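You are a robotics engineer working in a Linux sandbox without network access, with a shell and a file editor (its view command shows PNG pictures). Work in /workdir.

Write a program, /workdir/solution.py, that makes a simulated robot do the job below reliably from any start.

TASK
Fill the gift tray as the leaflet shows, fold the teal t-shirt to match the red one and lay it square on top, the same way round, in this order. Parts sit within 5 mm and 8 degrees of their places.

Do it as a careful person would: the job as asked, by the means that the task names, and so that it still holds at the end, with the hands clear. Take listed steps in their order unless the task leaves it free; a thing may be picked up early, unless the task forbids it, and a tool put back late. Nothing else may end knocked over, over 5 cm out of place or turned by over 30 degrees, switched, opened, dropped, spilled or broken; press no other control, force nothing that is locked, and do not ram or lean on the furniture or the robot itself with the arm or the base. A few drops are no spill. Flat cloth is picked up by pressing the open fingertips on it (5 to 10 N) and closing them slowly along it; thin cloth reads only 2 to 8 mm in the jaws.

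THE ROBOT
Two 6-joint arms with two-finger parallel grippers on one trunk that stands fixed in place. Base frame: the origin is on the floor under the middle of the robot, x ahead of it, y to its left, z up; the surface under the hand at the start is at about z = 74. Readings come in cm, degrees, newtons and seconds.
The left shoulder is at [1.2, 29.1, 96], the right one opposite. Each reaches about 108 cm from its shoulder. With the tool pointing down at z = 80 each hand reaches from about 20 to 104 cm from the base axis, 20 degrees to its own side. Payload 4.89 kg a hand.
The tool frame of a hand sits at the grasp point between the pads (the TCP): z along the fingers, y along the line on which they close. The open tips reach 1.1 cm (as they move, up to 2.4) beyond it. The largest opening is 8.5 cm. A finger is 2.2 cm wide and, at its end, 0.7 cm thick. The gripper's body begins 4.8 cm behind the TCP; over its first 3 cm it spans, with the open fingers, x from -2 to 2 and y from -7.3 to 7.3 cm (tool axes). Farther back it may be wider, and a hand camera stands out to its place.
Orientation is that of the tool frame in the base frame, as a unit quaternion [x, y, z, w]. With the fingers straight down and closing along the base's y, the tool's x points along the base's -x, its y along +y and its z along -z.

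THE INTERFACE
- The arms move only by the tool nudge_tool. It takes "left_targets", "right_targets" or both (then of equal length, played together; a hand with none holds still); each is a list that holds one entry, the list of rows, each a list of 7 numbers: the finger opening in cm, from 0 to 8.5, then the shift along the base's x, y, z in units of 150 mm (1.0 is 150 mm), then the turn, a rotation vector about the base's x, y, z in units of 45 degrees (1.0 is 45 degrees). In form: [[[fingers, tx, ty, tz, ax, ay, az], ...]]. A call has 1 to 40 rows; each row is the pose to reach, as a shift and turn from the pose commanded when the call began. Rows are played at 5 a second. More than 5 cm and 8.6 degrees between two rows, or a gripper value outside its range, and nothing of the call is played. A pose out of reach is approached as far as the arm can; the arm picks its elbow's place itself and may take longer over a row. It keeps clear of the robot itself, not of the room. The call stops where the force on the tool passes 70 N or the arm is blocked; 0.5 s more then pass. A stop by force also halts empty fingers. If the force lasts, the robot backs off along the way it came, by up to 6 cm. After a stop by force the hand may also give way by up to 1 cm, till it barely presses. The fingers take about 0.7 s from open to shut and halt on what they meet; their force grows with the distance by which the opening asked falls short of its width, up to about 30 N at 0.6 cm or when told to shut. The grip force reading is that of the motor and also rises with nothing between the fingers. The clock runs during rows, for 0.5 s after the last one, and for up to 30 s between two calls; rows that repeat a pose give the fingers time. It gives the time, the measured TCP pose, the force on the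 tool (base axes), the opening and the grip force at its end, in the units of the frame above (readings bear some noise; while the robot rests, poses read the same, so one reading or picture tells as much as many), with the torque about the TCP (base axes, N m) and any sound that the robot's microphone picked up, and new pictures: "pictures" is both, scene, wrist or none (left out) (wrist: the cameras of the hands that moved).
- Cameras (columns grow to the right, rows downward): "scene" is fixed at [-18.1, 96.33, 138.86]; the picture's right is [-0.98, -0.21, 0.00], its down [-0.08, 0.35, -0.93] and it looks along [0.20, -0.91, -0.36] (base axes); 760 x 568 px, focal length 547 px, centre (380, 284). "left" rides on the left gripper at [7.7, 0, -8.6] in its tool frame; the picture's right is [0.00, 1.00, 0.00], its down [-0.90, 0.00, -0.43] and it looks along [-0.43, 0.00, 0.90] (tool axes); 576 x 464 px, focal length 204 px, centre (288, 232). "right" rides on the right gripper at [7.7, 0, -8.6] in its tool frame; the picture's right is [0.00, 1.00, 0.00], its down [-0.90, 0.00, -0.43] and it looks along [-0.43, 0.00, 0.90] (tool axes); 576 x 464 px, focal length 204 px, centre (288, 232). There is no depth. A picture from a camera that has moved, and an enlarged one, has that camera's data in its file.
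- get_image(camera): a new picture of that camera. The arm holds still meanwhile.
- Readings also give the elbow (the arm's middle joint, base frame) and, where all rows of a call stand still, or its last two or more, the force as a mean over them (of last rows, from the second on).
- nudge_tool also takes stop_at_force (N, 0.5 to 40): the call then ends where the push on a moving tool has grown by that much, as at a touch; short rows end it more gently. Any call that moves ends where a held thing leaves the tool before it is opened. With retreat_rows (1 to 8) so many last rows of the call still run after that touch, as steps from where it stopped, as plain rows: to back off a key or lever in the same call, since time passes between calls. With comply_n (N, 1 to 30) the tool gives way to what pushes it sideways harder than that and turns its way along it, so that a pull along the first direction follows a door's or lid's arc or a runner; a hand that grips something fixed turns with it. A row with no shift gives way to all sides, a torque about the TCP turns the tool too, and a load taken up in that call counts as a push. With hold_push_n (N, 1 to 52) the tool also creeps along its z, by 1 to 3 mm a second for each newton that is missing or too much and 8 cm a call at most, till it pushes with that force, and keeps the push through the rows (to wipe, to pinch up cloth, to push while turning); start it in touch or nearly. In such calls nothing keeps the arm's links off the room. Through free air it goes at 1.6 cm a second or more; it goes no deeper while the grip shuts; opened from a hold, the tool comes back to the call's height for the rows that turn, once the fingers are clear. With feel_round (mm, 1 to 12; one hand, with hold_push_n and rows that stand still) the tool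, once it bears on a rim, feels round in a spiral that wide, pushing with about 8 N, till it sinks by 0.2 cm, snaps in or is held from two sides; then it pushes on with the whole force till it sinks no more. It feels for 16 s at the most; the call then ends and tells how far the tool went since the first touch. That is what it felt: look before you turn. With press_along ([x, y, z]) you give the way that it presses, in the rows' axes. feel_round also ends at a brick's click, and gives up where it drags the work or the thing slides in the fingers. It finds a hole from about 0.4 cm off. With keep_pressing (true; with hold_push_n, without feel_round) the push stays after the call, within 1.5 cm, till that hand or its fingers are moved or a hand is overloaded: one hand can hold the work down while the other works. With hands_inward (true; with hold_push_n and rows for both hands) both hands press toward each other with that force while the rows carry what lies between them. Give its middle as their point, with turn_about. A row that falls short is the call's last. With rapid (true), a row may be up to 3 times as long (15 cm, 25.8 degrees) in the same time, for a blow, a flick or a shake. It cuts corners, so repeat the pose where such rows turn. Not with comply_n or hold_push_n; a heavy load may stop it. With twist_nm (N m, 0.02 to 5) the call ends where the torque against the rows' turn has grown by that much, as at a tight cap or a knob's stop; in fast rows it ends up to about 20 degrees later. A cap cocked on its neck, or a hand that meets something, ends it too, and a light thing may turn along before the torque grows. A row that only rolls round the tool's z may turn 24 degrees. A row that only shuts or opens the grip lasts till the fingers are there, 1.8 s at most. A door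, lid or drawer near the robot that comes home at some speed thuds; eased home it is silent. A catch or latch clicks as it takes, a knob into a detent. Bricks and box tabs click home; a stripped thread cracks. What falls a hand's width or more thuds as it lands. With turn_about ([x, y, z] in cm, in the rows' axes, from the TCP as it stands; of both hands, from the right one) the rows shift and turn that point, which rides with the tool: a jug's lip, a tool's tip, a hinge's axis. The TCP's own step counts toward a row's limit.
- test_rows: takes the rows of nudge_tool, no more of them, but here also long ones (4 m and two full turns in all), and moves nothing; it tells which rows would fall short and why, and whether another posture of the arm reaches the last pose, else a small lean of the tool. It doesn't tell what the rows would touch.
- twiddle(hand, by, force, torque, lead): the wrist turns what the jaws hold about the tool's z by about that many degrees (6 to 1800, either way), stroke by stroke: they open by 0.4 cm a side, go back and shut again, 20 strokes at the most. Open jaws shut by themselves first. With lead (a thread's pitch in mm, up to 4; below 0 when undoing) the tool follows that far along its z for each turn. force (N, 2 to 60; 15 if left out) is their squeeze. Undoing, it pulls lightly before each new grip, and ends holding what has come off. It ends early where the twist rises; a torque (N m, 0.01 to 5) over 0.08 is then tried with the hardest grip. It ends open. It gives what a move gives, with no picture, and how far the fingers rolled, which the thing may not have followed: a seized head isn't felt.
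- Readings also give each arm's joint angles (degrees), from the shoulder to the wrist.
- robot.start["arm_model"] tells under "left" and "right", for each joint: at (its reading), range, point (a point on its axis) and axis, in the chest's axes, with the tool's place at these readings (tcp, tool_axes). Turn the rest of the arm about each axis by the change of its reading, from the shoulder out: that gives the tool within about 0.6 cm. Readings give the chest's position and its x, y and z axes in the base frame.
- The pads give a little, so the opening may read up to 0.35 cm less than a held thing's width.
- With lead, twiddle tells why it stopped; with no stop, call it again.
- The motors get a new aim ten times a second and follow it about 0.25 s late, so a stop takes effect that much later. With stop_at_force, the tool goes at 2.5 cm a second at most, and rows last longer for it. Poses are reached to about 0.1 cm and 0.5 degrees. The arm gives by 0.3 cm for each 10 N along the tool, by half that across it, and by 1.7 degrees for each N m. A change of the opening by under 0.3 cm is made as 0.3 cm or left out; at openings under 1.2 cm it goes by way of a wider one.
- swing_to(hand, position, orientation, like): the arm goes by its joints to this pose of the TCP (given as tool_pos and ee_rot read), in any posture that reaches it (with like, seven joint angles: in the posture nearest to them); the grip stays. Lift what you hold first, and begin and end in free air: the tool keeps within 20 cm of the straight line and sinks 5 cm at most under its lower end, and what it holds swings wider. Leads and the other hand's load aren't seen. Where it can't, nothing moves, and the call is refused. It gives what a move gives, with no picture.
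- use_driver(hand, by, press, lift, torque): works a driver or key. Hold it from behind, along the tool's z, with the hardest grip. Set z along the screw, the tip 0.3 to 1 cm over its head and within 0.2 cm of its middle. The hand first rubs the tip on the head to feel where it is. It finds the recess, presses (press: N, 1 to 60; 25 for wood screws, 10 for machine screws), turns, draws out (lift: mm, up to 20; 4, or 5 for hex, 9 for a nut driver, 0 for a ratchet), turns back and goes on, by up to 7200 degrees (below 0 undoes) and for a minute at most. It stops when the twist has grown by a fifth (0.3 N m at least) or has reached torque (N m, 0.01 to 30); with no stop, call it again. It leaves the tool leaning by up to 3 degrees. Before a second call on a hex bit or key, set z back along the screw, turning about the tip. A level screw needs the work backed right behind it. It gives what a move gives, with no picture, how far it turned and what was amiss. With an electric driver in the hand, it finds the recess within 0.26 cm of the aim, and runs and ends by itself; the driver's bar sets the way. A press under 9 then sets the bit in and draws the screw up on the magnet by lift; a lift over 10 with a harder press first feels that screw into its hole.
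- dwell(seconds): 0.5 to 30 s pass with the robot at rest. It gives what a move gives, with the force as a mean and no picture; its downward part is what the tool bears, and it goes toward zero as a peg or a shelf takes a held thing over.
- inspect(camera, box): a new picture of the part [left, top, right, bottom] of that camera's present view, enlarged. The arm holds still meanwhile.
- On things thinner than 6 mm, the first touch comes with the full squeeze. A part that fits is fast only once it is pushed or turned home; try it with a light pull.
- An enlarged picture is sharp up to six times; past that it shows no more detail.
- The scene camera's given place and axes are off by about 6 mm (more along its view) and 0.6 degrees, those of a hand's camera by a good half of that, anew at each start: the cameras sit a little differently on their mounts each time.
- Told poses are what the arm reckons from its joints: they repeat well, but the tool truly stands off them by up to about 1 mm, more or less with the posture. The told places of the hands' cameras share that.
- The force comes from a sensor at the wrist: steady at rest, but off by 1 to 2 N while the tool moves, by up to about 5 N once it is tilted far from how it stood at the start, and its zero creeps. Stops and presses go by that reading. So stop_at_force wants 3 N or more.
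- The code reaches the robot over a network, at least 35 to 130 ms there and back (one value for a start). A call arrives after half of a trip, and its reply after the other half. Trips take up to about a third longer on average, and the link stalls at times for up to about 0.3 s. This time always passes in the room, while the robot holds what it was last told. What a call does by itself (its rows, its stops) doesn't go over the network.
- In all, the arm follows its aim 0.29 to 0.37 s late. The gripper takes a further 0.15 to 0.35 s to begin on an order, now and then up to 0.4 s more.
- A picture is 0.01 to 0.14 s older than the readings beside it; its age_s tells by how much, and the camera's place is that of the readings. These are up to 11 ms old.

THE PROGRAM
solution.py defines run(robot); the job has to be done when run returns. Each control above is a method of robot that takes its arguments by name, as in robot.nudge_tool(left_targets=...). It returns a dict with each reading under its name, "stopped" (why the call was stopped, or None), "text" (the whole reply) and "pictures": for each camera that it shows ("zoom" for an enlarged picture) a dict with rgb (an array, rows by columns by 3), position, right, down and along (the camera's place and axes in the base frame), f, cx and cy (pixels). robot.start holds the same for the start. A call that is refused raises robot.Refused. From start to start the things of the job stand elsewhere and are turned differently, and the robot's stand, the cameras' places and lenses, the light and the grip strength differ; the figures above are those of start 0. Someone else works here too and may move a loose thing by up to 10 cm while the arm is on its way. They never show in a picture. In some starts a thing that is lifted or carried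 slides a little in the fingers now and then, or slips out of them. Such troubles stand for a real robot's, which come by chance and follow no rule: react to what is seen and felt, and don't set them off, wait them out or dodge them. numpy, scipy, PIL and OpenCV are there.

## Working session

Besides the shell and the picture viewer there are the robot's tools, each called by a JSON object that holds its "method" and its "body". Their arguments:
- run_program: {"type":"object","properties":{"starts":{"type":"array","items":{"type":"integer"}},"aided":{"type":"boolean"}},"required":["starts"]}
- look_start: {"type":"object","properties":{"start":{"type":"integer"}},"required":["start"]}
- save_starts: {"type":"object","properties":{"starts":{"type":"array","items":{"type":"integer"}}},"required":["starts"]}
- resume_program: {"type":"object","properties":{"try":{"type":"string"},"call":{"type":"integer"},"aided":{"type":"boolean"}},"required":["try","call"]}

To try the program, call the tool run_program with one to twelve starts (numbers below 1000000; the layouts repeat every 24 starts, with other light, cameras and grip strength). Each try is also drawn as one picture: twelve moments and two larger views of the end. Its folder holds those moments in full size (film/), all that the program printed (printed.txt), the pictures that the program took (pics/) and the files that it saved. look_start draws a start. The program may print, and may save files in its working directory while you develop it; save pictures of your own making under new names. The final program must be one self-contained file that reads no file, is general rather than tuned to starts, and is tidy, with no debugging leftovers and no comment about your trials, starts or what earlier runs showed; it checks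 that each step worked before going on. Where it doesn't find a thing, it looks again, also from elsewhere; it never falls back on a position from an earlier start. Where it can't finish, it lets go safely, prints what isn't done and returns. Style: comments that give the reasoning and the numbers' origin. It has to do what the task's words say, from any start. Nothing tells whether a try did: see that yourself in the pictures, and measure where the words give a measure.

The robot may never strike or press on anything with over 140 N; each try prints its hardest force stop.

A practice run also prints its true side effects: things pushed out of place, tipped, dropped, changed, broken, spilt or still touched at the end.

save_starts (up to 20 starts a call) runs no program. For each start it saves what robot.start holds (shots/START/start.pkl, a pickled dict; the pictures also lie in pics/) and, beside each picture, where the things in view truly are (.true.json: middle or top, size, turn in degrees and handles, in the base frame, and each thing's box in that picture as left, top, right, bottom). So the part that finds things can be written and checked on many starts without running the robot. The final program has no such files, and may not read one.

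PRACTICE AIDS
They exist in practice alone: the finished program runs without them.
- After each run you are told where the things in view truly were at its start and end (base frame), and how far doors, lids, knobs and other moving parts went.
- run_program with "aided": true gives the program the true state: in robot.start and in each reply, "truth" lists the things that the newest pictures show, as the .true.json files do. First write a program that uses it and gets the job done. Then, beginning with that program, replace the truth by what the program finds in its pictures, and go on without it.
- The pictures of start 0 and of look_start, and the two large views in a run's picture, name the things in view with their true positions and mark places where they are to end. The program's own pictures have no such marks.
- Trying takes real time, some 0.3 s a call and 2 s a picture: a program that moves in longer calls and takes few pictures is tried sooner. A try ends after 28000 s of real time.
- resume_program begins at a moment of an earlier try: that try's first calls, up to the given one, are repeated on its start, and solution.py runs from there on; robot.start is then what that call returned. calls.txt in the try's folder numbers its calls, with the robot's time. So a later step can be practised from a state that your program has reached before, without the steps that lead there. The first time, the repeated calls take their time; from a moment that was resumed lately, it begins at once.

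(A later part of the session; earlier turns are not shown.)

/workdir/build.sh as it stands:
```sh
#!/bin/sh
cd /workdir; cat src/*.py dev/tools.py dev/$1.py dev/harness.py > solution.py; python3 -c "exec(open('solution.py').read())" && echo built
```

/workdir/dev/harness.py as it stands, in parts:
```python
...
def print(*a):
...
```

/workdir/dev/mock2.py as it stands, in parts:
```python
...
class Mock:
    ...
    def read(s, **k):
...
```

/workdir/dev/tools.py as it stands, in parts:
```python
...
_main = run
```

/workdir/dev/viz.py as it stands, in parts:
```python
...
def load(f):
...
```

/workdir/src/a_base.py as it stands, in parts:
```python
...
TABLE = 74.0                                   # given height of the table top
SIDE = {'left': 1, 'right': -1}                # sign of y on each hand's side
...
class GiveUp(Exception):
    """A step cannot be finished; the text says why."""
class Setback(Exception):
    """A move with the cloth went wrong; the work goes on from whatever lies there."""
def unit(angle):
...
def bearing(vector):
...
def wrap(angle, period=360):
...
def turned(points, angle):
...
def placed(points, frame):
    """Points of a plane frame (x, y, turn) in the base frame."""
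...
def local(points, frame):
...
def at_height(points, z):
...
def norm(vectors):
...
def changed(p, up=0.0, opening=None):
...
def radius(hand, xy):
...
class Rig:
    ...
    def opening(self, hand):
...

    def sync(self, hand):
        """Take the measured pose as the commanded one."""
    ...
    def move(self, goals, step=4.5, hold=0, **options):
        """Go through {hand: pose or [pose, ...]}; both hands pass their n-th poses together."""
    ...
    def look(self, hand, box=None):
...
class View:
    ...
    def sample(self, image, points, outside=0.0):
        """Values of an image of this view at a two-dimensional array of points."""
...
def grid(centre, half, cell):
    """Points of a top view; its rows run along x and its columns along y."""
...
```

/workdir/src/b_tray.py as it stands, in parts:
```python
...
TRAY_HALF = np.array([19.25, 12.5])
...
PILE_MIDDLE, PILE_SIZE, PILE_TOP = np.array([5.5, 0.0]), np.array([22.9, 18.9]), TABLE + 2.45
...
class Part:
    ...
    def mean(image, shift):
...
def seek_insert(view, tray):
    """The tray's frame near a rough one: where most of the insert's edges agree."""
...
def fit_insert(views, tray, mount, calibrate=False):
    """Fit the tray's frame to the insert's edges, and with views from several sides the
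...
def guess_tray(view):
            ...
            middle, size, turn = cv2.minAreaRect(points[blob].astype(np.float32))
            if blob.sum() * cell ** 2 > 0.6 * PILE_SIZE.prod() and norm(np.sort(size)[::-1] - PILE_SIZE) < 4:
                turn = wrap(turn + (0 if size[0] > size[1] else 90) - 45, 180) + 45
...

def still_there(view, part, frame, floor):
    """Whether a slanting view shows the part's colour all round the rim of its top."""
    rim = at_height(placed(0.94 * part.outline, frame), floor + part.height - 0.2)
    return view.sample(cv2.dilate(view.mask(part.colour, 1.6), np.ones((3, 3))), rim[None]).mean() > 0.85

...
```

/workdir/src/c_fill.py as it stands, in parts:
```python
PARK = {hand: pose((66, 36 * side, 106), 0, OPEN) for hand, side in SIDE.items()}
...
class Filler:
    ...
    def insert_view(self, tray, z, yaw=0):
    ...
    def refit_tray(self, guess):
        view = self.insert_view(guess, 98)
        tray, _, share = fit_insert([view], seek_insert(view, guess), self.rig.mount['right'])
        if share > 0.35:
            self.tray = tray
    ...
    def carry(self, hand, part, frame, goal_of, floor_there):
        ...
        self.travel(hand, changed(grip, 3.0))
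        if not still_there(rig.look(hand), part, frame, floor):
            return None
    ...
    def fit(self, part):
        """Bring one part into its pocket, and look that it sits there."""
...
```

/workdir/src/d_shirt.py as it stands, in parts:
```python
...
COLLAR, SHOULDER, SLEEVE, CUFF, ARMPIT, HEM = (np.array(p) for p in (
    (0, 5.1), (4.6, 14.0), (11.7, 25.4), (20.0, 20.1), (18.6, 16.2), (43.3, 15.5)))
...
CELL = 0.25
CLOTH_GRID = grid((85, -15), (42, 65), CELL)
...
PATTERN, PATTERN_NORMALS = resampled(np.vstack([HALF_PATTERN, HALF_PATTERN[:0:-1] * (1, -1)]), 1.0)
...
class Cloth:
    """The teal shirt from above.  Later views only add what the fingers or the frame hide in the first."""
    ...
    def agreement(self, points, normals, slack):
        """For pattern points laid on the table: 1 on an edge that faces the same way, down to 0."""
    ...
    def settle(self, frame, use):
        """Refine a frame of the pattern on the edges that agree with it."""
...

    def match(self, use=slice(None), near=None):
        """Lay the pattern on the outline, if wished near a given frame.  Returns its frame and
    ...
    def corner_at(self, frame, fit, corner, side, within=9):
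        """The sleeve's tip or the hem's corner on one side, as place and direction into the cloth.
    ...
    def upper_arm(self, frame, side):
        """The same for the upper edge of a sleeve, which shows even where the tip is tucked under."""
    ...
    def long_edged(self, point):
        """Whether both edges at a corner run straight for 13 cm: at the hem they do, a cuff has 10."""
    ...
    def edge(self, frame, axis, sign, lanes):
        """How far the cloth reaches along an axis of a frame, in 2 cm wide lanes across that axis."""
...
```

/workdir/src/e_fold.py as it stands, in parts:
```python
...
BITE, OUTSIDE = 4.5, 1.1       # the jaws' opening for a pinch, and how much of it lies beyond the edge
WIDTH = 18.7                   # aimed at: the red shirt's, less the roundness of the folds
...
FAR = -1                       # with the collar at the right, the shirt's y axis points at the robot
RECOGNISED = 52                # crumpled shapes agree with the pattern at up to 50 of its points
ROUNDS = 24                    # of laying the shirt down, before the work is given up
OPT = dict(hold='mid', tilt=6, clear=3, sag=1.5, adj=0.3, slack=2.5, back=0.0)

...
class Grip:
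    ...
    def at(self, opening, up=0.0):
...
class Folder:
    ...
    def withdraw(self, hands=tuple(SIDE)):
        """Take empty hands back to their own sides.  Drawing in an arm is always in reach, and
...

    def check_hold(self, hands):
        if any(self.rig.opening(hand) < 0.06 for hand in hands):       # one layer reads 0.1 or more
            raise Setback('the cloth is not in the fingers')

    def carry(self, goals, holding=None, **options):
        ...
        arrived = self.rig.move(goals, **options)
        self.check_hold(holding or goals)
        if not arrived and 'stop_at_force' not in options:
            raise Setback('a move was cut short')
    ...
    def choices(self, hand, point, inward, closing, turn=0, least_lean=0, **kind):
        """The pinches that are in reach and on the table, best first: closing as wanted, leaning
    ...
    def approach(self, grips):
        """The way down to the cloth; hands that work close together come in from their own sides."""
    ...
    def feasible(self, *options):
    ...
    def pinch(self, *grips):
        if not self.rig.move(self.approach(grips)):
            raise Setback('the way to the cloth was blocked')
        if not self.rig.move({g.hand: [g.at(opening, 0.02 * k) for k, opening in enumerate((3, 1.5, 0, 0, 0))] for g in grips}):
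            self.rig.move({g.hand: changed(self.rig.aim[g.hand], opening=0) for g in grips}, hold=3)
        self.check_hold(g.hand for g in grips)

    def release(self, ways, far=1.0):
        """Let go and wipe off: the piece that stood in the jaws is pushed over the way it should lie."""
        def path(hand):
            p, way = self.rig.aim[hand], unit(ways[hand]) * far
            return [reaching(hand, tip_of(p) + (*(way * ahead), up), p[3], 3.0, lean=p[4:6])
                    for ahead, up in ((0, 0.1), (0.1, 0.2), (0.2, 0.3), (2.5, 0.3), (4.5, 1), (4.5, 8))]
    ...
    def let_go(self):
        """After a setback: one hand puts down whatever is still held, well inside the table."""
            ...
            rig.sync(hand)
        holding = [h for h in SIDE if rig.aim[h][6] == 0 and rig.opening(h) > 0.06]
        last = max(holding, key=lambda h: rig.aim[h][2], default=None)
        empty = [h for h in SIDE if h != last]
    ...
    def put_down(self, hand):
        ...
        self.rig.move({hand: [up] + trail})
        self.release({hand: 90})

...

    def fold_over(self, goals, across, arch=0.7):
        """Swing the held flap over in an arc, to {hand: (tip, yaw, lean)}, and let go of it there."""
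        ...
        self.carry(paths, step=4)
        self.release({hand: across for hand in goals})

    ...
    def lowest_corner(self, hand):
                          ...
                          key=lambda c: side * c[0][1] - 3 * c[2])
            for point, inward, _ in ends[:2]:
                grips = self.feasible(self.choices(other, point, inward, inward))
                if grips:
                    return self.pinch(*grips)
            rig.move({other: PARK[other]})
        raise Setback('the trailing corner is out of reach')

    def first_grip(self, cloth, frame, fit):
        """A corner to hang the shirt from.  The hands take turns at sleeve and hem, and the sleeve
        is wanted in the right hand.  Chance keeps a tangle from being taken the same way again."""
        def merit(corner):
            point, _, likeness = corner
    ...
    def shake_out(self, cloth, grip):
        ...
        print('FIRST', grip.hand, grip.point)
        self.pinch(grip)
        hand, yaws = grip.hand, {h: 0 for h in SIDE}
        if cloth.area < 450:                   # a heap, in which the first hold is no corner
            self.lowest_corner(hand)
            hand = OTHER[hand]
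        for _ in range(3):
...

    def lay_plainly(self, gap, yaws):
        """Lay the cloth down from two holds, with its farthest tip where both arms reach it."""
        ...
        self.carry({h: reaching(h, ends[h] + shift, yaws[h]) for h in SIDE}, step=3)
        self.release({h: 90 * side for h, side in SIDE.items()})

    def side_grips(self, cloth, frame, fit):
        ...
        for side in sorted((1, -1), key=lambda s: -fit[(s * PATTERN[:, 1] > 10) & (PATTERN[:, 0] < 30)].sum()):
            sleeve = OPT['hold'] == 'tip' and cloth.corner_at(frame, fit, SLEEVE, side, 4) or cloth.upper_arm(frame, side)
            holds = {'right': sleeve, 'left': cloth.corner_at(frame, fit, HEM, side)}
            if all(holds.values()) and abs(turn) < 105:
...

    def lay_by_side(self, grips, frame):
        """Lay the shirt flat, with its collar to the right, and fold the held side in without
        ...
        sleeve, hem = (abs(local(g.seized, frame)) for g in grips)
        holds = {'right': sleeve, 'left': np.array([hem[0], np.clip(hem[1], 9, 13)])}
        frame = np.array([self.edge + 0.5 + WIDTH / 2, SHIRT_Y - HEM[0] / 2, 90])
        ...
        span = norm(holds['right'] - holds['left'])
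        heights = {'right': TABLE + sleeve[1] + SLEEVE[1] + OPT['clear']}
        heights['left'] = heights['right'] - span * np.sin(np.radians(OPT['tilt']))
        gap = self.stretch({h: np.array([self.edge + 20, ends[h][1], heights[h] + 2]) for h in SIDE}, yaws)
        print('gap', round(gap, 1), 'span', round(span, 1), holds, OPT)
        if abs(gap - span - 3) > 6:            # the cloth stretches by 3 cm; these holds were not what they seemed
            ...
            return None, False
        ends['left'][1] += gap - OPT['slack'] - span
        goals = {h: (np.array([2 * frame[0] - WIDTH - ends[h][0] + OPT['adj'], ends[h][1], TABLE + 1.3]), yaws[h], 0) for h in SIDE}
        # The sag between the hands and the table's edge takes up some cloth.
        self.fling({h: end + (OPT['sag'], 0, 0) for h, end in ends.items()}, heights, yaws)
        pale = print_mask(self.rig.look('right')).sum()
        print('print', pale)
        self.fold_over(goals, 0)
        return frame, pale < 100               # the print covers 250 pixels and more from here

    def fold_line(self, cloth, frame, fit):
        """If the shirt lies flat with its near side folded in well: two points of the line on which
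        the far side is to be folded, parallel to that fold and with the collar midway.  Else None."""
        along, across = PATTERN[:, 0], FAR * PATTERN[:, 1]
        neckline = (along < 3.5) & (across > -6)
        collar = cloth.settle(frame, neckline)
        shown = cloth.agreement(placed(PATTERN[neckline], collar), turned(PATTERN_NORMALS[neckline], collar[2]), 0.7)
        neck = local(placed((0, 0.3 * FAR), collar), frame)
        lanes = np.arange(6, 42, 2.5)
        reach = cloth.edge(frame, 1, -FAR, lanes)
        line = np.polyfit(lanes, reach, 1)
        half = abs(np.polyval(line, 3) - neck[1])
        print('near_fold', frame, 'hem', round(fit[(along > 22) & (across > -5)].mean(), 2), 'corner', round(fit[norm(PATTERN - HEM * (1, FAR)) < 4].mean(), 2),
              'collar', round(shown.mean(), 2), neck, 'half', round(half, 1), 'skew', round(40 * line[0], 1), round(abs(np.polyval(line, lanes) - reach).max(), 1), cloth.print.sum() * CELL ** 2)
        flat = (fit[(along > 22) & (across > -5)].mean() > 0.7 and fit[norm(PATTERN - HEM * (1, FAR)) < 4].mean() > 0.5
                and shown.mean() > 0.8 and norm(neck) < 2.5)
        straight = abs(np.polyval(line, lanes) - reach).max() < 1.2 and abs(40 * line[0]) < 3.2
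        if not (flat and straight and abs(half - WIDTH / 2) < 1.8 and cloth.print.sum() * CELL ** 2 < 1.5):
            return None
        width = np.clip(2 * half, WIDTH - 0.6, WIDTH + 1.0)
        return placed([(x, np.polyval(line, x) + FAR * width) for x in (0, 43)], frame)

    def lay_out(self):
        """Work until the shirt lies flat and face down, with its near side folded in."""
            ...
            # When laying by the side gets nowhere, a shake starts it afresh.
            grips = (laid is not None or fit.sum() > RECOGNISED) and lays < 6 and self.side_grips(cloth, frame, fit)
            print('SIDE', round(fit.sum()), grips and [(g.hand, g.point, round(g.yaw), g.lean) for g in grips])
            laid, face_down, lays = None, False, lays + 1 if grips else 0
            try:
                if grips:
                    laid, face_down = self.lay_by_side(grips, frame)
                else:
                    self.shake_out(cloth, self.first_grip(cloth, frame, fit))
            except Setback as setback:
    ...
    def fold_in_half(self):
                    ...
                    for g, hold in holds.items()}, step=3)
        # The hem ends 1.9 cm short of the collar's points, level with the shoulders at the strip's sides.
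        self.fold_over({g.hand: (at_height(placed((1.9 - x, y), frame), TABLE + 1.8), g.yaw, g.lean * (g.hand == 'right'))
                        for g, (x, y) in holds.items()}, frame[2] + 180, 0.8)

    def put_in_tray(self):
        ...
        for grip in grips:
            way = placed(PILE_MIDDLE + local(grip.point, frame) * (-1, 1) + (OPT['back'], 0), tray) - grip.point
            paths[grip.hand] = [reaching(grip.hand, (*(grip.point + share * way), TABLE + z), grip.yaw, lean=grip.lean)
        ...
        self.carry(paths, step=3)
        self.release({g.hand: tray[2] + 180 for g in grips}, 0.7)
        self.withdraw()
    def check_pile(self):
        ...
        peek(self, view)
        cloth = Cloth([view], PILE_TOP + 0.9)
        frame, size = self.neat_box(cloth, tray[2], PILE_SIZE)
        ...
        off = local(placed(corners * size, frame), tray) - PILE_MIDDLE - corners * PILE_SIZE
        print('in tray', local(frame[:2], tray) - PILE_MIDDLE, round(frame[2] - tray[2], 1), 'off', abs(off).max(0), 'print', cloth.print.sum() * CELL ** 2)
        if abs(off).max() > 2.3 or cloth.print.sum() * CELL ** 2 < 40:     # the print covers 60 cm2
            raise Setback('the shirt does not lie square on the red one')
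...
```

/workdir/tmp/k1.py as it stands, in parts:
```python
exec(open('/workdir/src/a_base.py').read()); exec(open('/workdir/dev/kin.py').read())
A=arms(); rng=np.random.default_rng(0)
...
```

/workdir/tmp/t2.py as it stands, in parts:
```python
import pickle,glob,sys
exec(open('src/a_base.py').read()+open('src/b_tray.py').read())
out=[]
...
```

```bash
cd /workdir; cp -r src tmp/src_022; python3 - <<'E'
import re
def sub(path, old, new, count=1):
    s=open(path).read(); assert s.count(old)>=1, (path, old[:60]); assert count==0 or s.count(old)==count, (path, old[:60], s.count(old)); open(path,'w').write(s.replace(old,new))
# ---- fill
sub('src/b_tray.py', "> 0.6 * PILE_SIZE.prod()", "> 0.45 * PILE_SIZE.prod()")
sub('src/b_tray.py', '''def still_there(view, part, frame, floor):
    """Whether a slanting view shows the part's colour all round the rim of its top."""
    rim = at_height(placed(0.94 * part.outline, frame), floor + part.height - 0.2)
    return view.sample(cv2.dilate(view.mask(part.colour, 1.6), np.ones((3, 3))), rim[None]).mean() > 0.85''',
'''def still_there(view, part, frame, floor, slack):
    """Whether a slanting view shows the part's colour all round the rim of its top, give or take slack."""
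    rims = placed(0.94 * part.outline, frame) + grid((0, 0), slack, slack / 2).reshape(-1, 1, 2)
    mask = cv2.dilate(view.mask(part.colour, 1.6), np.ones((3, 3)))
    return view.sample(mask, at_height(rims, floor + part.height - 0.2)).mean(1).max() > 0.85''')
sub('src/c_fill.py', "if not still_there(rig.look(hand), part, frame, floor):", "if not still_there(rig.look(hand), part, frame, floor, 0.15 if rig.calibrated(hand) else 0.6):")
sub('src/a_base.py', '''    def sync(self, hand):''', '''    def calibrated(self, hand):
        return self.mount[hand].any()

    def sync(self, hand):''')
sub('src/c_fill.py', '''        view = self.insert_view(guess, 98)
        tray, _, share = fit_insert([view], seek_insert(view, guess), self.rig.mount['right'])
        if share > 0.35:''', '''        view, rough = self.insert_view(guess, 98), not self.rig.calibrated('right')
        tray, _, share = fit_insert([view], seek_insert(view, guess), self.rig.mount['right'], calibrate=rough)
        if share > 0.35:                       # the wrong way round, a tenth of the edges fit''')

# ---- cloth
sub('src/d_shirt.py', '''    def match(self, use''', '''    def piece(self, frame, use):
        """The frame of one piece of the pattern on its own, and how well that piece agrees."""
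        frame = self.settle(frame, use)
        return frame, self.agreement(placed(PATTERN[use], frame), turned(PATTERN_NORMALS[use], frame[2]), 0.7).mean()

    def match(self, use''')
F='src/e_fold.py'
sub(F, "OPT = dict(hold='mid', tilt=6, clear=3, sag=1.5, adj=0.3, slack=2.5, back=0.0)", "HEAP_AREA, SPREAD_AREA = 450, 800              # cm2; flat it covers 1500, doubled lengthwise half of that\nOPT = dict(top=0.5, bite=BITE, spot=(0, 0))")
sub(F, '''        if not self.rig.move(self.approach(grips)):
            raise Setback('the way to the cloth was blocked')
        if not self.rig.move({g.hand: [g.at(opening, 0.02 * k) for k, opening in enumerate((3, 1.5, 0, 0, 0))] for g in grips}):
            self.rig.move({g.hand: changed(self.rig.aim[g.hand], opening=0) for g in grips}, hold=3)
        self.check_hold(g.hand for g in grips)

    def release(self, ways, far=1.0):
        """Let go and wipe off: the piece that stood in the jaws is pushed over the way it should lie."""
        def path(hand):
            p, way = self.rig.aim[hand], unit(ways[hand]) * far
''', '''        """Press the open fingers on the cloth and close them.  Returns whether all hands hold it."""
        rig = self.rig
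        rig.move(self.approach(grips))
        if any(norm(rig.aim[g.hand][:3] - g.at(g.bite)[:3]) > 1.5 for g in grips):
            raise Setback('the way to the cloth was blocked')
        shares = (0.67, 0.33, 0, 0, 0)
        if not rig.move({g.hand: [g.at(share * g.bite, 0.02 * k) for k, share in enumerate(shares)] for g in grips}):
            rig.move({g.hand: changed(rig.aim[g.hand], opening=0) for g in grips}, hold=3)
        return all(self.holds(g.hand) for g in grips)

    def take(self, *grips):
        if not self.pinch(*grips):
            raise Setback('the fingers missed the cloth')

    def release(self, ways):
        """Let go and wipe off: the piece that stood in the jaws is pushed over the way it should lie."""
        def path(hand):
            p, way = self.rig.aim[hand], ways[hand]
''')
sub(F, '''    def check_hold(self, hands):
        if any(self.rig.opening(hand) < 0.06 for hand in hands):       # one layer reads 0.1 or more
            raise Setback('the cloth is not in the fingers')
''', '''    def holds(self, hand):
        return self.rig.aim[hand][6] == 0 and self.rig.opening(hand) > 0.06        # one layer reads 0.1 or more
''')
sub(F, '''        self.check_hold(holding or goals)
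''', '''        if not all(map(self.holds, holding or goals)):
            raise Setback('the cloth slipped out of the fingers')
''')
sub(F, '''        holding = [h for h in SIDE if rig.aim[h][6] == 0 and rig.opening(h) > 0.06]
        last = max(holding, key''', '''        last = max(filter(self.holds, SIDE), key''')
sub(F, "self.release({hand: 90})", "self.release({hand: unit(90)})")
sub(F, '''    def fold_over(self, goals, across, arch=0.7):''', '''    def fold_over(self, goals, ways, arch=0.7):''')
sub(F, "self.release({hand: across for hand in goals})", "self.release(ways)")
sub(F, '''            for point, inward, _ in ends[:2]:
                grips = self.feasible(self.choices(other, point, inward, inward))
                if grips:
                    return self.pinch(*grips)
            rig.move({other: PARK[other]})
        raise Setback('the trailing corner is out of reach')
''', '''            grips = next(filter(None, (self.feasible(self.choices(other, point, inward, inward, bite=OPT['bite']))
                                       for point, inward, _ in ends[:2])), None)
            if grips and self.pinch(*grips):
                return other
            self.withdraw([other])
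        raise Setback('the trailing corner was not caught')
''')
s=open(F).read()
a=s.index('    def first_grip('); b=s.index('    def lay_plainly(')
s=s[:a]+'''    def single_grip(self, hand, point, inward, closing, **kind):
        """A pinch for one hand alone, clear of the tray and of the other hand's park; or None."""
        clear = (abs(local(point, self.filler.tray)) - TRAY_HALF).max() > 4 and SIDE[hand] * point[1] > -25
        return clear and self.feasible(self.choices(hand, point, inward, closing, **kind)[:2])

    def ranked_corners(self, cloth):
        """The outline's tips, likeliest corner first.  Chance keeps a tangle from being taken the same way again."""
        def merit(corner):
            point, _, likeness = corner
            far = max(min(radius(hand, point) for hand in SIDE) - 85, 0) / 30
            return likeness + norm(point - cloth.points.mean(0)) / 40 - far + 0.6 * self.random.random()

        return [corner[:2] for corner in sorted(cloth.corners(), key=merit, reverse=True)]

    def take_top_layer(self, point, closing, heights):
        """Pinch from above and no deeper than it takes, for layers that are pinched together stay
        together.  Returns the hand that holds the cloth, or None."""
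        hand = min(SIDE, key=lambda h: radius(h, point))
        for height in heights:
            grips = self.single_grip(hand, point, closing, closing, floor=TABLE + height)
            if grips and self.pinch(*grips):
                print('TOP', hand, point, height, self.rig.opening(hand))
                return hand
        return None

    def take_corner(self, cloth, frame, fit):
        """Pinch a corner; returns the hand.  The corner that then hangs lowest is a sleeve's if this
        is the hem's and the other way round, and the sleeve is wanted in the right hand."""
        told = [(hand, cloth.corner_at(frame, fit, corner, side, 3)) for side in (1, -1)
                for hand, corner in (('right', SLEEVE), ('left', HEM)) if fit.sum() > RECOGNISED]
        corners = sorted(((hand, *tip) for hand, tip in told if tip), key=lambda c: -c[1][0])   # far ones lie free
        for point, inward in self.ranked_corners(cloth):
            corners += [(hand, point, inward) for hand in (('left', 'right') if cloth.long_edged(point) else ('right', 'left'))]
        for hand, point, inward in corners:
            grips = self.single_grip(hand, point, inward, inward)
            if grips:
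                print('FIRST', hand, point)
                self.take(*grips)
                return hand
        raise GiveUp('the teal shirt is out of reach')

    def shake_out(self, cloth, frame, fit):
        """Hold the shirt by two opposite corners and lay it down; then its outline can be told."""
        self.rig.move(PARK)
        hand, yaws = None, {h: 0 for h in SIDE}
        if cloth.area < HEAP_AREA:
            hand = self.take_top_layer(cloth.points.mean(0) + OPT['spot'], 90, (5, 3.5, 2, 0.7, 0))
        elif cloth.area < SPREAD_AREA and self.random.random() < OPT['top']:
            point, inward = self.ranked_corners(cloth)[0]
            hand = self.take_top_layer(point + 6 * unit(inward), inward, (1.2, 0.5, 0))
        self.lowest_corner(self.lowest_corner(hand) if hand else self.take_corner(cloth, frame, fit))
        gap = self.stretch({h: np.array([self.edge + 25, 26 * side, TABLE + 40]) for h, side in SIDE.items()}, yaws)
        print('plain gap', gap)
        self.lay_plainly(gap, yaws)

'''+s[b:]
a=s.index('    def fold_line('); b=s.index('    def lay_out(')
s=s[:a]+'''    def fold_line(self, cloth, frame, fit):
        """If the shirt lies flat with its near side folded in well: two points of the line on which
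        the far side is to be folded, parallel to that fold and with the collar midway.  Else None."""
        along, across = PATTERN[:, 0], FAR * PATTERN[:, 1]
        # The cloth shears a little, so its middle line is taken from the collar and the hem each on its own.
        collar, collar_fit = cloth.piece(frame, (along < 3.5) & (across > -6))
        body, body_fit = cloth.piece(frame, (along > 22) & (across > -5))
        neck, hem = placed((0, 0.4 * FAR), collar), placed((HEM[0], 0), body)
        middle, lanes = np.array([*neck, bearing(hem - neck)]), np.arange(5, 42.0, 2)
        reach = cloth.edge(middle, 1, -FAR, lanes)
        line = np.polyfit(lanes, reach, 1)
        halves, bumps = abs(np.polyval(line, (3, 41))), abs(np.polyval(line, lanes) - reach).max()
        print('near_fold', f'fit {collar_fit:.2f} {body_fit:.2f} len {norm(hem - neck):.1f} half', halves, f'res {bumps:.1f} print', cloth.print.sum() * CELL ** 2)
        flat = collar_fit > 0.75 and body_fit > 0.85 and abs(norm(hem - neck) - HEM[0]) < 2.5
        straight = bumps < 1.1 and (abs(halves - WIDTH / 2) < (1.5, 2.3)).all() and np.ptp(halves) < 3
        if not (flat and straight and cloth.print.sum() * CELL ** 2 < 1.5):
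            return None
        width = np.clip(2 * halves[0], WIDTH - 0.9, WIDTH + 0.8)
        return placed([(x, np.polyval(line, x) + FAR * width) for x in (0, HEM[0])], middle)

'''+s[b:]
open(F,'w').write(s)
sub(F, "self.release({h: 90 * side for h, side in SIDE.items()})", "self.release({h: unit(90 * side) for h, side in SIDE.items()})")
sub(F, '''            sleeve = OPT['hold'] == 'tip' and cloth.corner_at(frame, fit, SLEEVE, side, 4) or cloth.upper_arm(frame, side)
            holds = {'right': sleeve, 'left''', '''            holds = {'right': cloth.upper_arm(frame, side), 'left''')
sub(F, "    def lay_by_side(self, grips, frame):", "    def lay_by_side(self, grips, frame, flat):")
sub(F, '''        self.pinch(*grips)
        yaws = {g.hand: 90''', '''        self.take(*grips)
        yaws = {g.hand: 90''')
sub(F, '''        holds = {'right': sleeve, 'left': np.array([hem[0], np.clip(hem[1], 9, 13)])}''',
 '''        # A flat corner comes to be held 1.4 cm from the edge, one that was held before twice as deep.
        holds = {'right': sleeve, 'left': np.array([hem[0], HEM[1] - 1.4 if flat else np.clip(hem[1], 9, HEM[1] - 2.8)])}''')
sub(F, '''        heights = {'right': TABLE + sleeve[1] + SLEEVE[1] + OPT['clear']}
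        heights['left'] = heights['right'] - span * np.sin(np.radians(OPT['tilt']))''',
'''        # The far sleeve hangs 4 cm clear of the table, and the hem's end a little lower than the collar's.
        heights = {'right': TABLE + sleeve[1] + SLEEVE[1] + 4, 'left': TABLE + sleeve[1] + SLEEVE[1] + 1}''')
sub(F, "holds, OPT)", "holds, flat)")
sub(F, "ends['left'][1] += gap - OPT['slack'] - span", "ends['left'][1] += gap - 1.8 - span    # laid just short of taut")
sub(F, "ends[h][0] + OPT['adj']", "ends[h][0] + 0.3")
sub(F, "end + (OPT['sag'], 0, 0)", "end + (1.5, 0, 0)")
sub(F, "self.fold_over(goals, 0)", "self.fold_over(goals, {h: unit(0) for h in SIDE})")
sub(F, '''            grips = (laid is not None or fit.sum() > RECOGNISED) and lays < 6 and self.side_grips(cloth, frame, fit)''',
'''            spread = cloth.area > SPREAD_AREA and (laid is not None or fit.sum() > RECOGNISED)
            grips = spread and lays < 6 and self.side_grips(cloth, frame, fit)''')
sub(F, '''            laid, face_down, lays = None, False, lays + 1 if grips else 0
''', '''            flat, laid, face_down, lays = laid is not None, None, False, lays + 1 if grips else 0
''')
sub(F, "self.lay_by_side(grips, frame)", "self.lay_by_side(grips, frame, flat)")
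sub(F, "self.shake_out(cloth, self.first_grip(cloth, frame, fit))", "self.shake_out(cloth, frame, fit)")
sub(F, '''        self.pinch(*grips)
        goals = {}
        for grip in grips:
            mirrored = grip.point + 2 * unit(across) * ((crease[0] - grip.point) @ unit(across))
            slant = wrap(across + 90 - grip.yaw, 180)          # jaws that close across the fold work as a hinge
            goals[grip.hand] = at_height(mirrored, TABLE + 1.5), grip.yaw + slant * (abs(slant) < 50), 0
        self.fold_over(goals, across)
''', '''        self.take(*grips)
        goals, ways = {}, {}
        for grip in grips:
            flap = (crease[0] - grip.point) @ unit(across)
            slant = wrap(across + 90 - grip.yaw, 180)          # jaws that close across the fold work as a hinge
            # A flap that reaches past the middle lands on the other sleeve, which must not be pushed along.
            height, wipe = (2.8, 0.25) if flap > WIDTH / 2 else (1.5, 1.0)
            goals[grip.hand] = (at_height(grip.point + 2 * flap * unit(across), TABLE + height),
                                grip.yaw + slant * (abs(slant) < 50), 0)
            ways[grip.hand] = wipe * unit(across)
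        self.fold_over(goals, ways)
''')
sub(F, '''        self.pinch(*grips)
        holds = {g:''', '''        self.take(*grips)
        holds = {g:''')
sub(F, '''        # The hem ends 1.9 cm short of the collar's points, level with the shoulders at the strip's sides.
        self.fold_over({g.hand: (at_height(placed((1.9 - x, y), frame), TABLE + 1.8), g.yaw, g.lean * (g.hand == 'right'))
                        for g, (x, y) in holds.items()}, frame[2] + 180, 0.8)''',
'''        # The hem is aimed 1 cm short of the collar's points; it curls back to the level of the shoulders.
        self.fold_over({g.hand: (at_height(placed((1 - x, y), frame), TABLE + 1.8), g.yaw, g.lean * (g.hand == 'right'))
                        for g, (x, y) in holds.items()}, {h: -unit(frame[2]) for h in SIDE}, 0.8)''')
sub(F, '''        self.pinch(*grips)
        # Share of''', '''        self.take(*grips)
        # Share of''')
sub(F, "+ (OPT['back'], 0), tray)", "+ (-0.6, 0.5), tray)")
sub(F, "self.release({g.hand: tray[2] + 180 for g in grips}, 0.7)", "self.release({g.hand: -0.7 * unit(tray[2]) for g in grips})")
sub(F, "Cloth([view], PILE_TOP + 0.9)", "Cloth([view], PILE_TOP + 2)     # the parcel is over 3 cm thick")
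sub(F, "'print', cloth.print.sum() * CELL ** 2)\n        if abs(off)", "'print', cloth.print.sum() * CELL ** 2, local(CLOTH_GRID[cloth.print].mean(0), frame))\n        if abs(off)")
sub(F, '''                try:
                    self.pinch(grip)
                except Setback:
                    pass
                self.let_go()''', '''                self.rig.move(PARK)
                try:
                    self.pinch(grip)
                except Setback:
                    pass
                self.let_go()''')
E
cat dev/mock2.py
```

```text
"""Dry run of the cloth code: rows are checked, pictures are drawn from scripted outlines."""
import sys, pickle, glob, traceback
src = ''.join(open(f).read() for f in sorted(glob.glob('/workdir/src/*.py')))
exec(src); np.set_printoptions(precision=1, suppress=True, linewidth=200)
FULL = np.vstack([HALF_PATTERN, HALF_PATTERN[:0:-1] * (1, -1)])
def recorded(s, pat='*_end*_*.pkl'):
    V = [View(pickle.load(open(f, 'rb')), np.zeros(6)) for f in sorted(glob.glob(f'/workdir/runs/011_start{s}/' + pat))[::-1]]
    return Cloth(V).rim
class Mock:
    class Refused(Exception): pass
    def __init__(s):
        s.p = {h: PARK[h][:3].copy() for h in SIDE}; s.R = {h: rotation(PARK[h]) for h in SIDE}; s.o = {h: 8.5 for h in SIDE}; s.t = 0
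        s.start = s.read(); s.scene = lambda who: []; s.span = 52
    def read(s, **k):
        o = dict(t=s.t, stopped=None, text='', pictures={})
        for h in SIDE: o.update({h + '_tool_pos': s.p[h].tolist(), h + '_ee_rot': s.R[h].as_quat().tolist(), h + '_ft_force': [0, 0, 0], h + '_opening': max(s.o[h], .3), h + '_grip_force': 0})
        return dict(o, **k)
    def spare(s, h, p, R):
        along = R.apply([0, 0, 1]); lean = unit(bearing(along)) * np.degrees(np.arccos(np.clip(-along[2], -1, 1)))
        yaw = bearing((leaning(lean).inv() * R).apply([-1, 0, 0]))
        return spare_reach(h, pose(p, yaw, 0, lean)), wrap(yaw - outward(h, p))
    def test_rows(s, **k):
        for h in SIDE:
            for r in k.get(h + '_targets', [[]])[0]:
                if s.spare(h, s.p[h] + 15 * np.array(r[1:4]), Rotation.from_rotvec(np.array(r[4:]) * 45, degrees=True) * s.R[h])[0] < 0: return {'would fall short': 1}
        return {}
    def nudge_tool(s, rapid=False, stop_at_force=None, **k):
        hs = [h for h in SIDE if h + '_targets' in k]; n = {len(k[h + '_targets'][0]) for h in hs}; assert len(n) == 1 and max(n) <= 40
        p0, R0 = dict(s.p), dict(s.R); who = [f.name for f in traceback.extract_stack()][-5:-2]; stop = None; worst = 99; near = 99; low = 999
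        for i in range(max(n)):
            for h in hs:
                r = k[h + '_targets'][0][i]; p = p0[h] + 15 * np.array(r[1:4]); R = Rotation.from_rotvec(np.array(r[4:]) * 45, degrees=True) * R0[h]
                m = 3 if rapid else 1
                assert norm(p - s.p[h]) <= 5 * m and np.degrees((R * s.R[h].inv()).magnitude()) <= 8.6 * m, (who, i, norm(p - s.p[h]))
                s.p[h], s.R[h], s.o[h] = p, R, r[0]; sp, tw = s.spare(h, p, R); worst = min(worst, sp)
                if abs(tw) > 160: print('  TWIST', who, h, tw)
                low = min(low, (p + R.apply([7.7, 0, -8.6]))[2] - 74)
            s.t += .2; near = min(near, norm(s.p['left'] - s.p['right']))
            if stop_at_force == 3.5 and norm(s.p['left'] - s.p['right']) > s.span + 1: stop = 'force'; break
        s.t += .6
        if VERB or worst < 0 or low < 4: print('  SHORT' if worst < 0 else '  ', f't{s.t:.0f}', who, f'rows {i + 1} spare {worst:.1f} near {near:.0f} cam {low:.0f}', *[s.p[h] for h in hs])
        return s.read(stopped=stop)
    def get_image(s, camera):
        R = s.R[camera]; pic = dict(position=s.p[camera] + R.apply([7.7, 0, -8.6]), right=R.apply([0, 1, 0]), down=R.apply([-.9026, 0, -.4305]), along=R.apply([-.4305, 0, .9026]), f=204, cx=288, cy=232, rgb=np.full((464, 576, 3), 170, np.uint8))
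        v = View(pic, np.zeros(6))
        for poly in s.scene([f.name for f in traceback.extract_stack()]): cv2.fillPoly(pic['rgb'], [np.rint(v.project(at_height(poly, 74.3)) * 16).astype(np.int32)], (25, 105, 105), shift=4)
        return dict(pictures={camera: pic, 'zoom': pic})
    def inspect(s, camera, box): return s.get_image(camera)
def rect(frame, x0, x1, y): return placed([(x0, -y), (x1, -y), (x1, y), (x0, y)], frame)
def trial(state, edge):
    m = Mock(); rig = Rig(m); f = Filler(rig); f.table_edge = edge; f.tray = np.array([edge + 24.2, -63, 0]); f.follow_tray = lambda: None
    fo = Folder(rig, f); S = dict(state='heap', n=0)
    def wrapf(name, before=None, after=None):
        g = getattr(fo, name)
        def w(*a):
            if VERB: print(name)
            before and before(*a); r = g(*a); after and after(*a); return r
        setattr(fo, name, w)
    def side(grips, frame): m.span = 35.5; S['state'] = 'near'
    wrapf('lay_by_side', side); wrapf('shake_out', lambda *a: setattr(m, 'span', 52), lambda *a: S.update(state='diag'))
    def scene(who):
        if 'lowest_corner' in who:
            sd = 1 if m.o['left'] == 0 else -1; d = 22 * SHORT * (m.p['left' if sd > 0 else 'right'][2] > 90)
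            return [np.array([(edge + 17, (d - 5) * sd), (edge + 22, (2 + d) * sd), (edge + 22, 30 * sd), (edge + 12, 30 * sd), (edge + 13, d * sd)])]
        if S['state'] == 'heap': return [recorded(state, '*heap_*.pkl')]
        if S['state'] == 'diag': return [Cloth([View(pickle.load(open(f'/workdir/runs/018_start12/{k}_scan_r.pkl','rb')),np.zeros(6)) for k in ('078','079')]).rim + (edge - 59.8, 0)]
        fr = np.array([edge + 10.2, 3 - 21.6, 92])
        if 'check_pile' in who or 'clear_tray' in who: return [rect(f.tray, -5.5, 16.5, 9.3)]
        if 'put_in_tray' in who: return [rect(fr + (0, 15, 0), 0, 22.3, 9.4)]
        if 'fold_in_half' in who: return [rect(fr, 0, 43.3, 9.4)]
        return [placed(np.c_[FULL[:, 0], np.minimum(FULL[:, 1], 9.5)], fr)]
    m.scene = scene
    try: fo.fold()
    except (GiveUp, Setback) as e: print('ENDED', e)
    print('== state', state, edge, 't', round(m.t))
VERB = '-v' in sys.argv; SHORT = '-s' in sys.argv; ROUNDS = 4
for a in sys.argv[1:]:
    if '=' in a: OPT[a.split('=')[0]] = eval(a.split('=')[1])
for st in [int(a) for a in sys.argv[1:] if a.isdigit()]:
    for edge in (64.5, 59.7)[:1 if VERB else 2]: trial(st, edge)
```

```bash
cd /workdir; sed -i 's/def side(grips, frame):/def side(*a):/' dev/mock2.py; sed -i 's/^ROUNDS = 24 /ROUNDS = 30 /' src/e_fold.py
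cat > dev/p8.py <<'E'
def run(robot):
    k = int(abs(sum(robot.start['right_tool_pos'])) * 100); rng = np.random.default_rng(k)
    OPT.update(spot=((-4, -1), (-1, -1), (-4, -5), (-5, 3))[k % 4], bite=(4.5, 3.5)[k // 4 % 2], top=0.6, limit=4200); print('OPT', OPT)
    _main(robot); print('END')
E
python3 dev/mock2.py 0 4 2>&1 | tail -40; python3 dev/mock2.py 0 -s bite=3.5 | tail -12; python3 - <<'E'
import pickle,glob
for s in range(12,24):
    try: st=pickle.load(open(f'/workdir/shots/{s}/start.pkl','rb')); k=int(abs(sum(st['right_tool_pos']))*100); print(s,k%4,k//4%2,end=' | ')
    except Exception as e: print(e)
E
```

```text
box [ 75.4 -20.   92.3] [19.7 16.7] 1.002
the fold is not neat
ENDED the fold is not neat
== state 4 64.5 t 548
SIDE 33 False
TOP right [ 94.9 -20.7] 5 0.3
plain gap 53.181058521896446
far tip [106.7 -26.4]
SIDE 70 [('right', array([87.7, -0.2]), -40, array([ 7.6, -6.5])), ('left', array([62.9, 17.6]), -40, array([0., 0.]))]
gap 35.1 span 30.7 {'right': array([ 9.4, 16.5]), 'left': array([39.9, 12.7])} False
print 14
near_fold fit 1.00 1.00 len 43.1 half [9.9 9.5] res 0.1 print 0.125
far [('right', array([91.5, -5.3]), 77, array([ 3.4, 14.6])), ('left', array([81.4, 23.8]), -88, array([ 0., -0.]))]
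box [69.2  3.  92. ] [43.2 18.9] 0.996
box [69.5  7.3 92.2] [22.2 18.7] 0.998
box [69.5  7.3 92.2] [22.2 18.7] 0.998
box [ 70.5 -20.   92.1] [19.7 16.7] 0.996
the fold is not neat
SIDE 99 [('right', array([86.7, -8.5]), 92, array([-0.,  0.])), ('left', array([81.4, 23.8]), -88, array([ 0., -0.]))]
gap 35.2 span 32.6 {'right': array([ 9.5, 16.2]), 'left': array([41.9, 12.4])} False
print 0
near_fold fit 1.00 1.00 len 43.1 half [9.9 9.5] res 0.1 print 0.125
far [('right', array([91.5, -5.3]), 77, array([ 3.4, 14.6])), ('left', array([81.4, 23.8]), -88, array([ 0., -0.]))]
box [69.2  3.  92. ] [43.2 18.9] 0.996
box [69.5  7.3 92.2] [22.2 18.7] 0.998
box [69.5  7.3 92.2] [22.2 18.7] 0.998
box [ 70.5 -20.   92.1] [19.7 16.7] 0.996
the fold is not neat
SIDE 99 [('right', array([86.7, -8.5]), 92, array([-0.,  0.])), ('left', array([81.4, 23.8]), -88, array([ 0., -0.]))]
gap 35.2 span 32.6 {'right': array([ 9.5, 16.2]), 'left': array([41.9, 12.4])} False
print 0
near_fold fit 1.00 1.00 len 43.1 half [9.9 9.5] res 0.1 print 0.125
far [('right', array([91.5, -5.3]), 77, array([ 3.4, 14.6])), ('left', array([81.4, 23.8]), -88, array([ 0., -0.]))]
box [69.2  3.  92. ] [43.2 18.9] 0.996
box [69.5  7.3 92.2] [22.2 18.7] 0.998
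box [69.5  7.3 92.2] [22.2 18.7] 0.998
box [ 70.5 -20.   92.1] [19.7 16.7] 0.996
the fold is not neat
ENDED the fold is not neat
== state 4 59.7 t 542
SIDE 99 [('right', array([86.7, -8.5]), 92, array([-0.,  0.])), ('left', array([81.4, 23.8]), -88, array([ 0., -0.]))]
gap 35.2 span 32.6 {'right': array([ 9.5, 16.2]), 'left': array([41.9, 12.4])} False
print 0
near_fold fit 1.00 1.00 len 43.1 half [9.9 9.5] res 0.1 print 0.125
far [('right', array([91.5, -5.3]), 77, array([ 3.4, 14.6])), ('left', array([81.4, 23.8]), -88, array([ 0., -0.]))]
box [69.2  3.  92. ] [43.2 18.9] 0.996
box [69.5  7.3 92.2] [22.2 18.7] 0.998
box [69.5  7.3 92.2] [22.2 18.7] 0.998
box [ 70.5 -20.   92.1] [19.7 16.7] 0.996
the fold is not neat
ENDED the fold is not neat
== state 0 59.7 t 558
12 1 0 | 13 1 0 | 14 2 1 | 15 2 1 | 16 1 0 | 17 2 0 | 18 0 0 | 19 1 0 | 20 1 1 | 21 0 0 | 22 3 1 | 23 1 0 | 
```

```bash
cd /workdir; ./build.sh p8
```

```text
built
```

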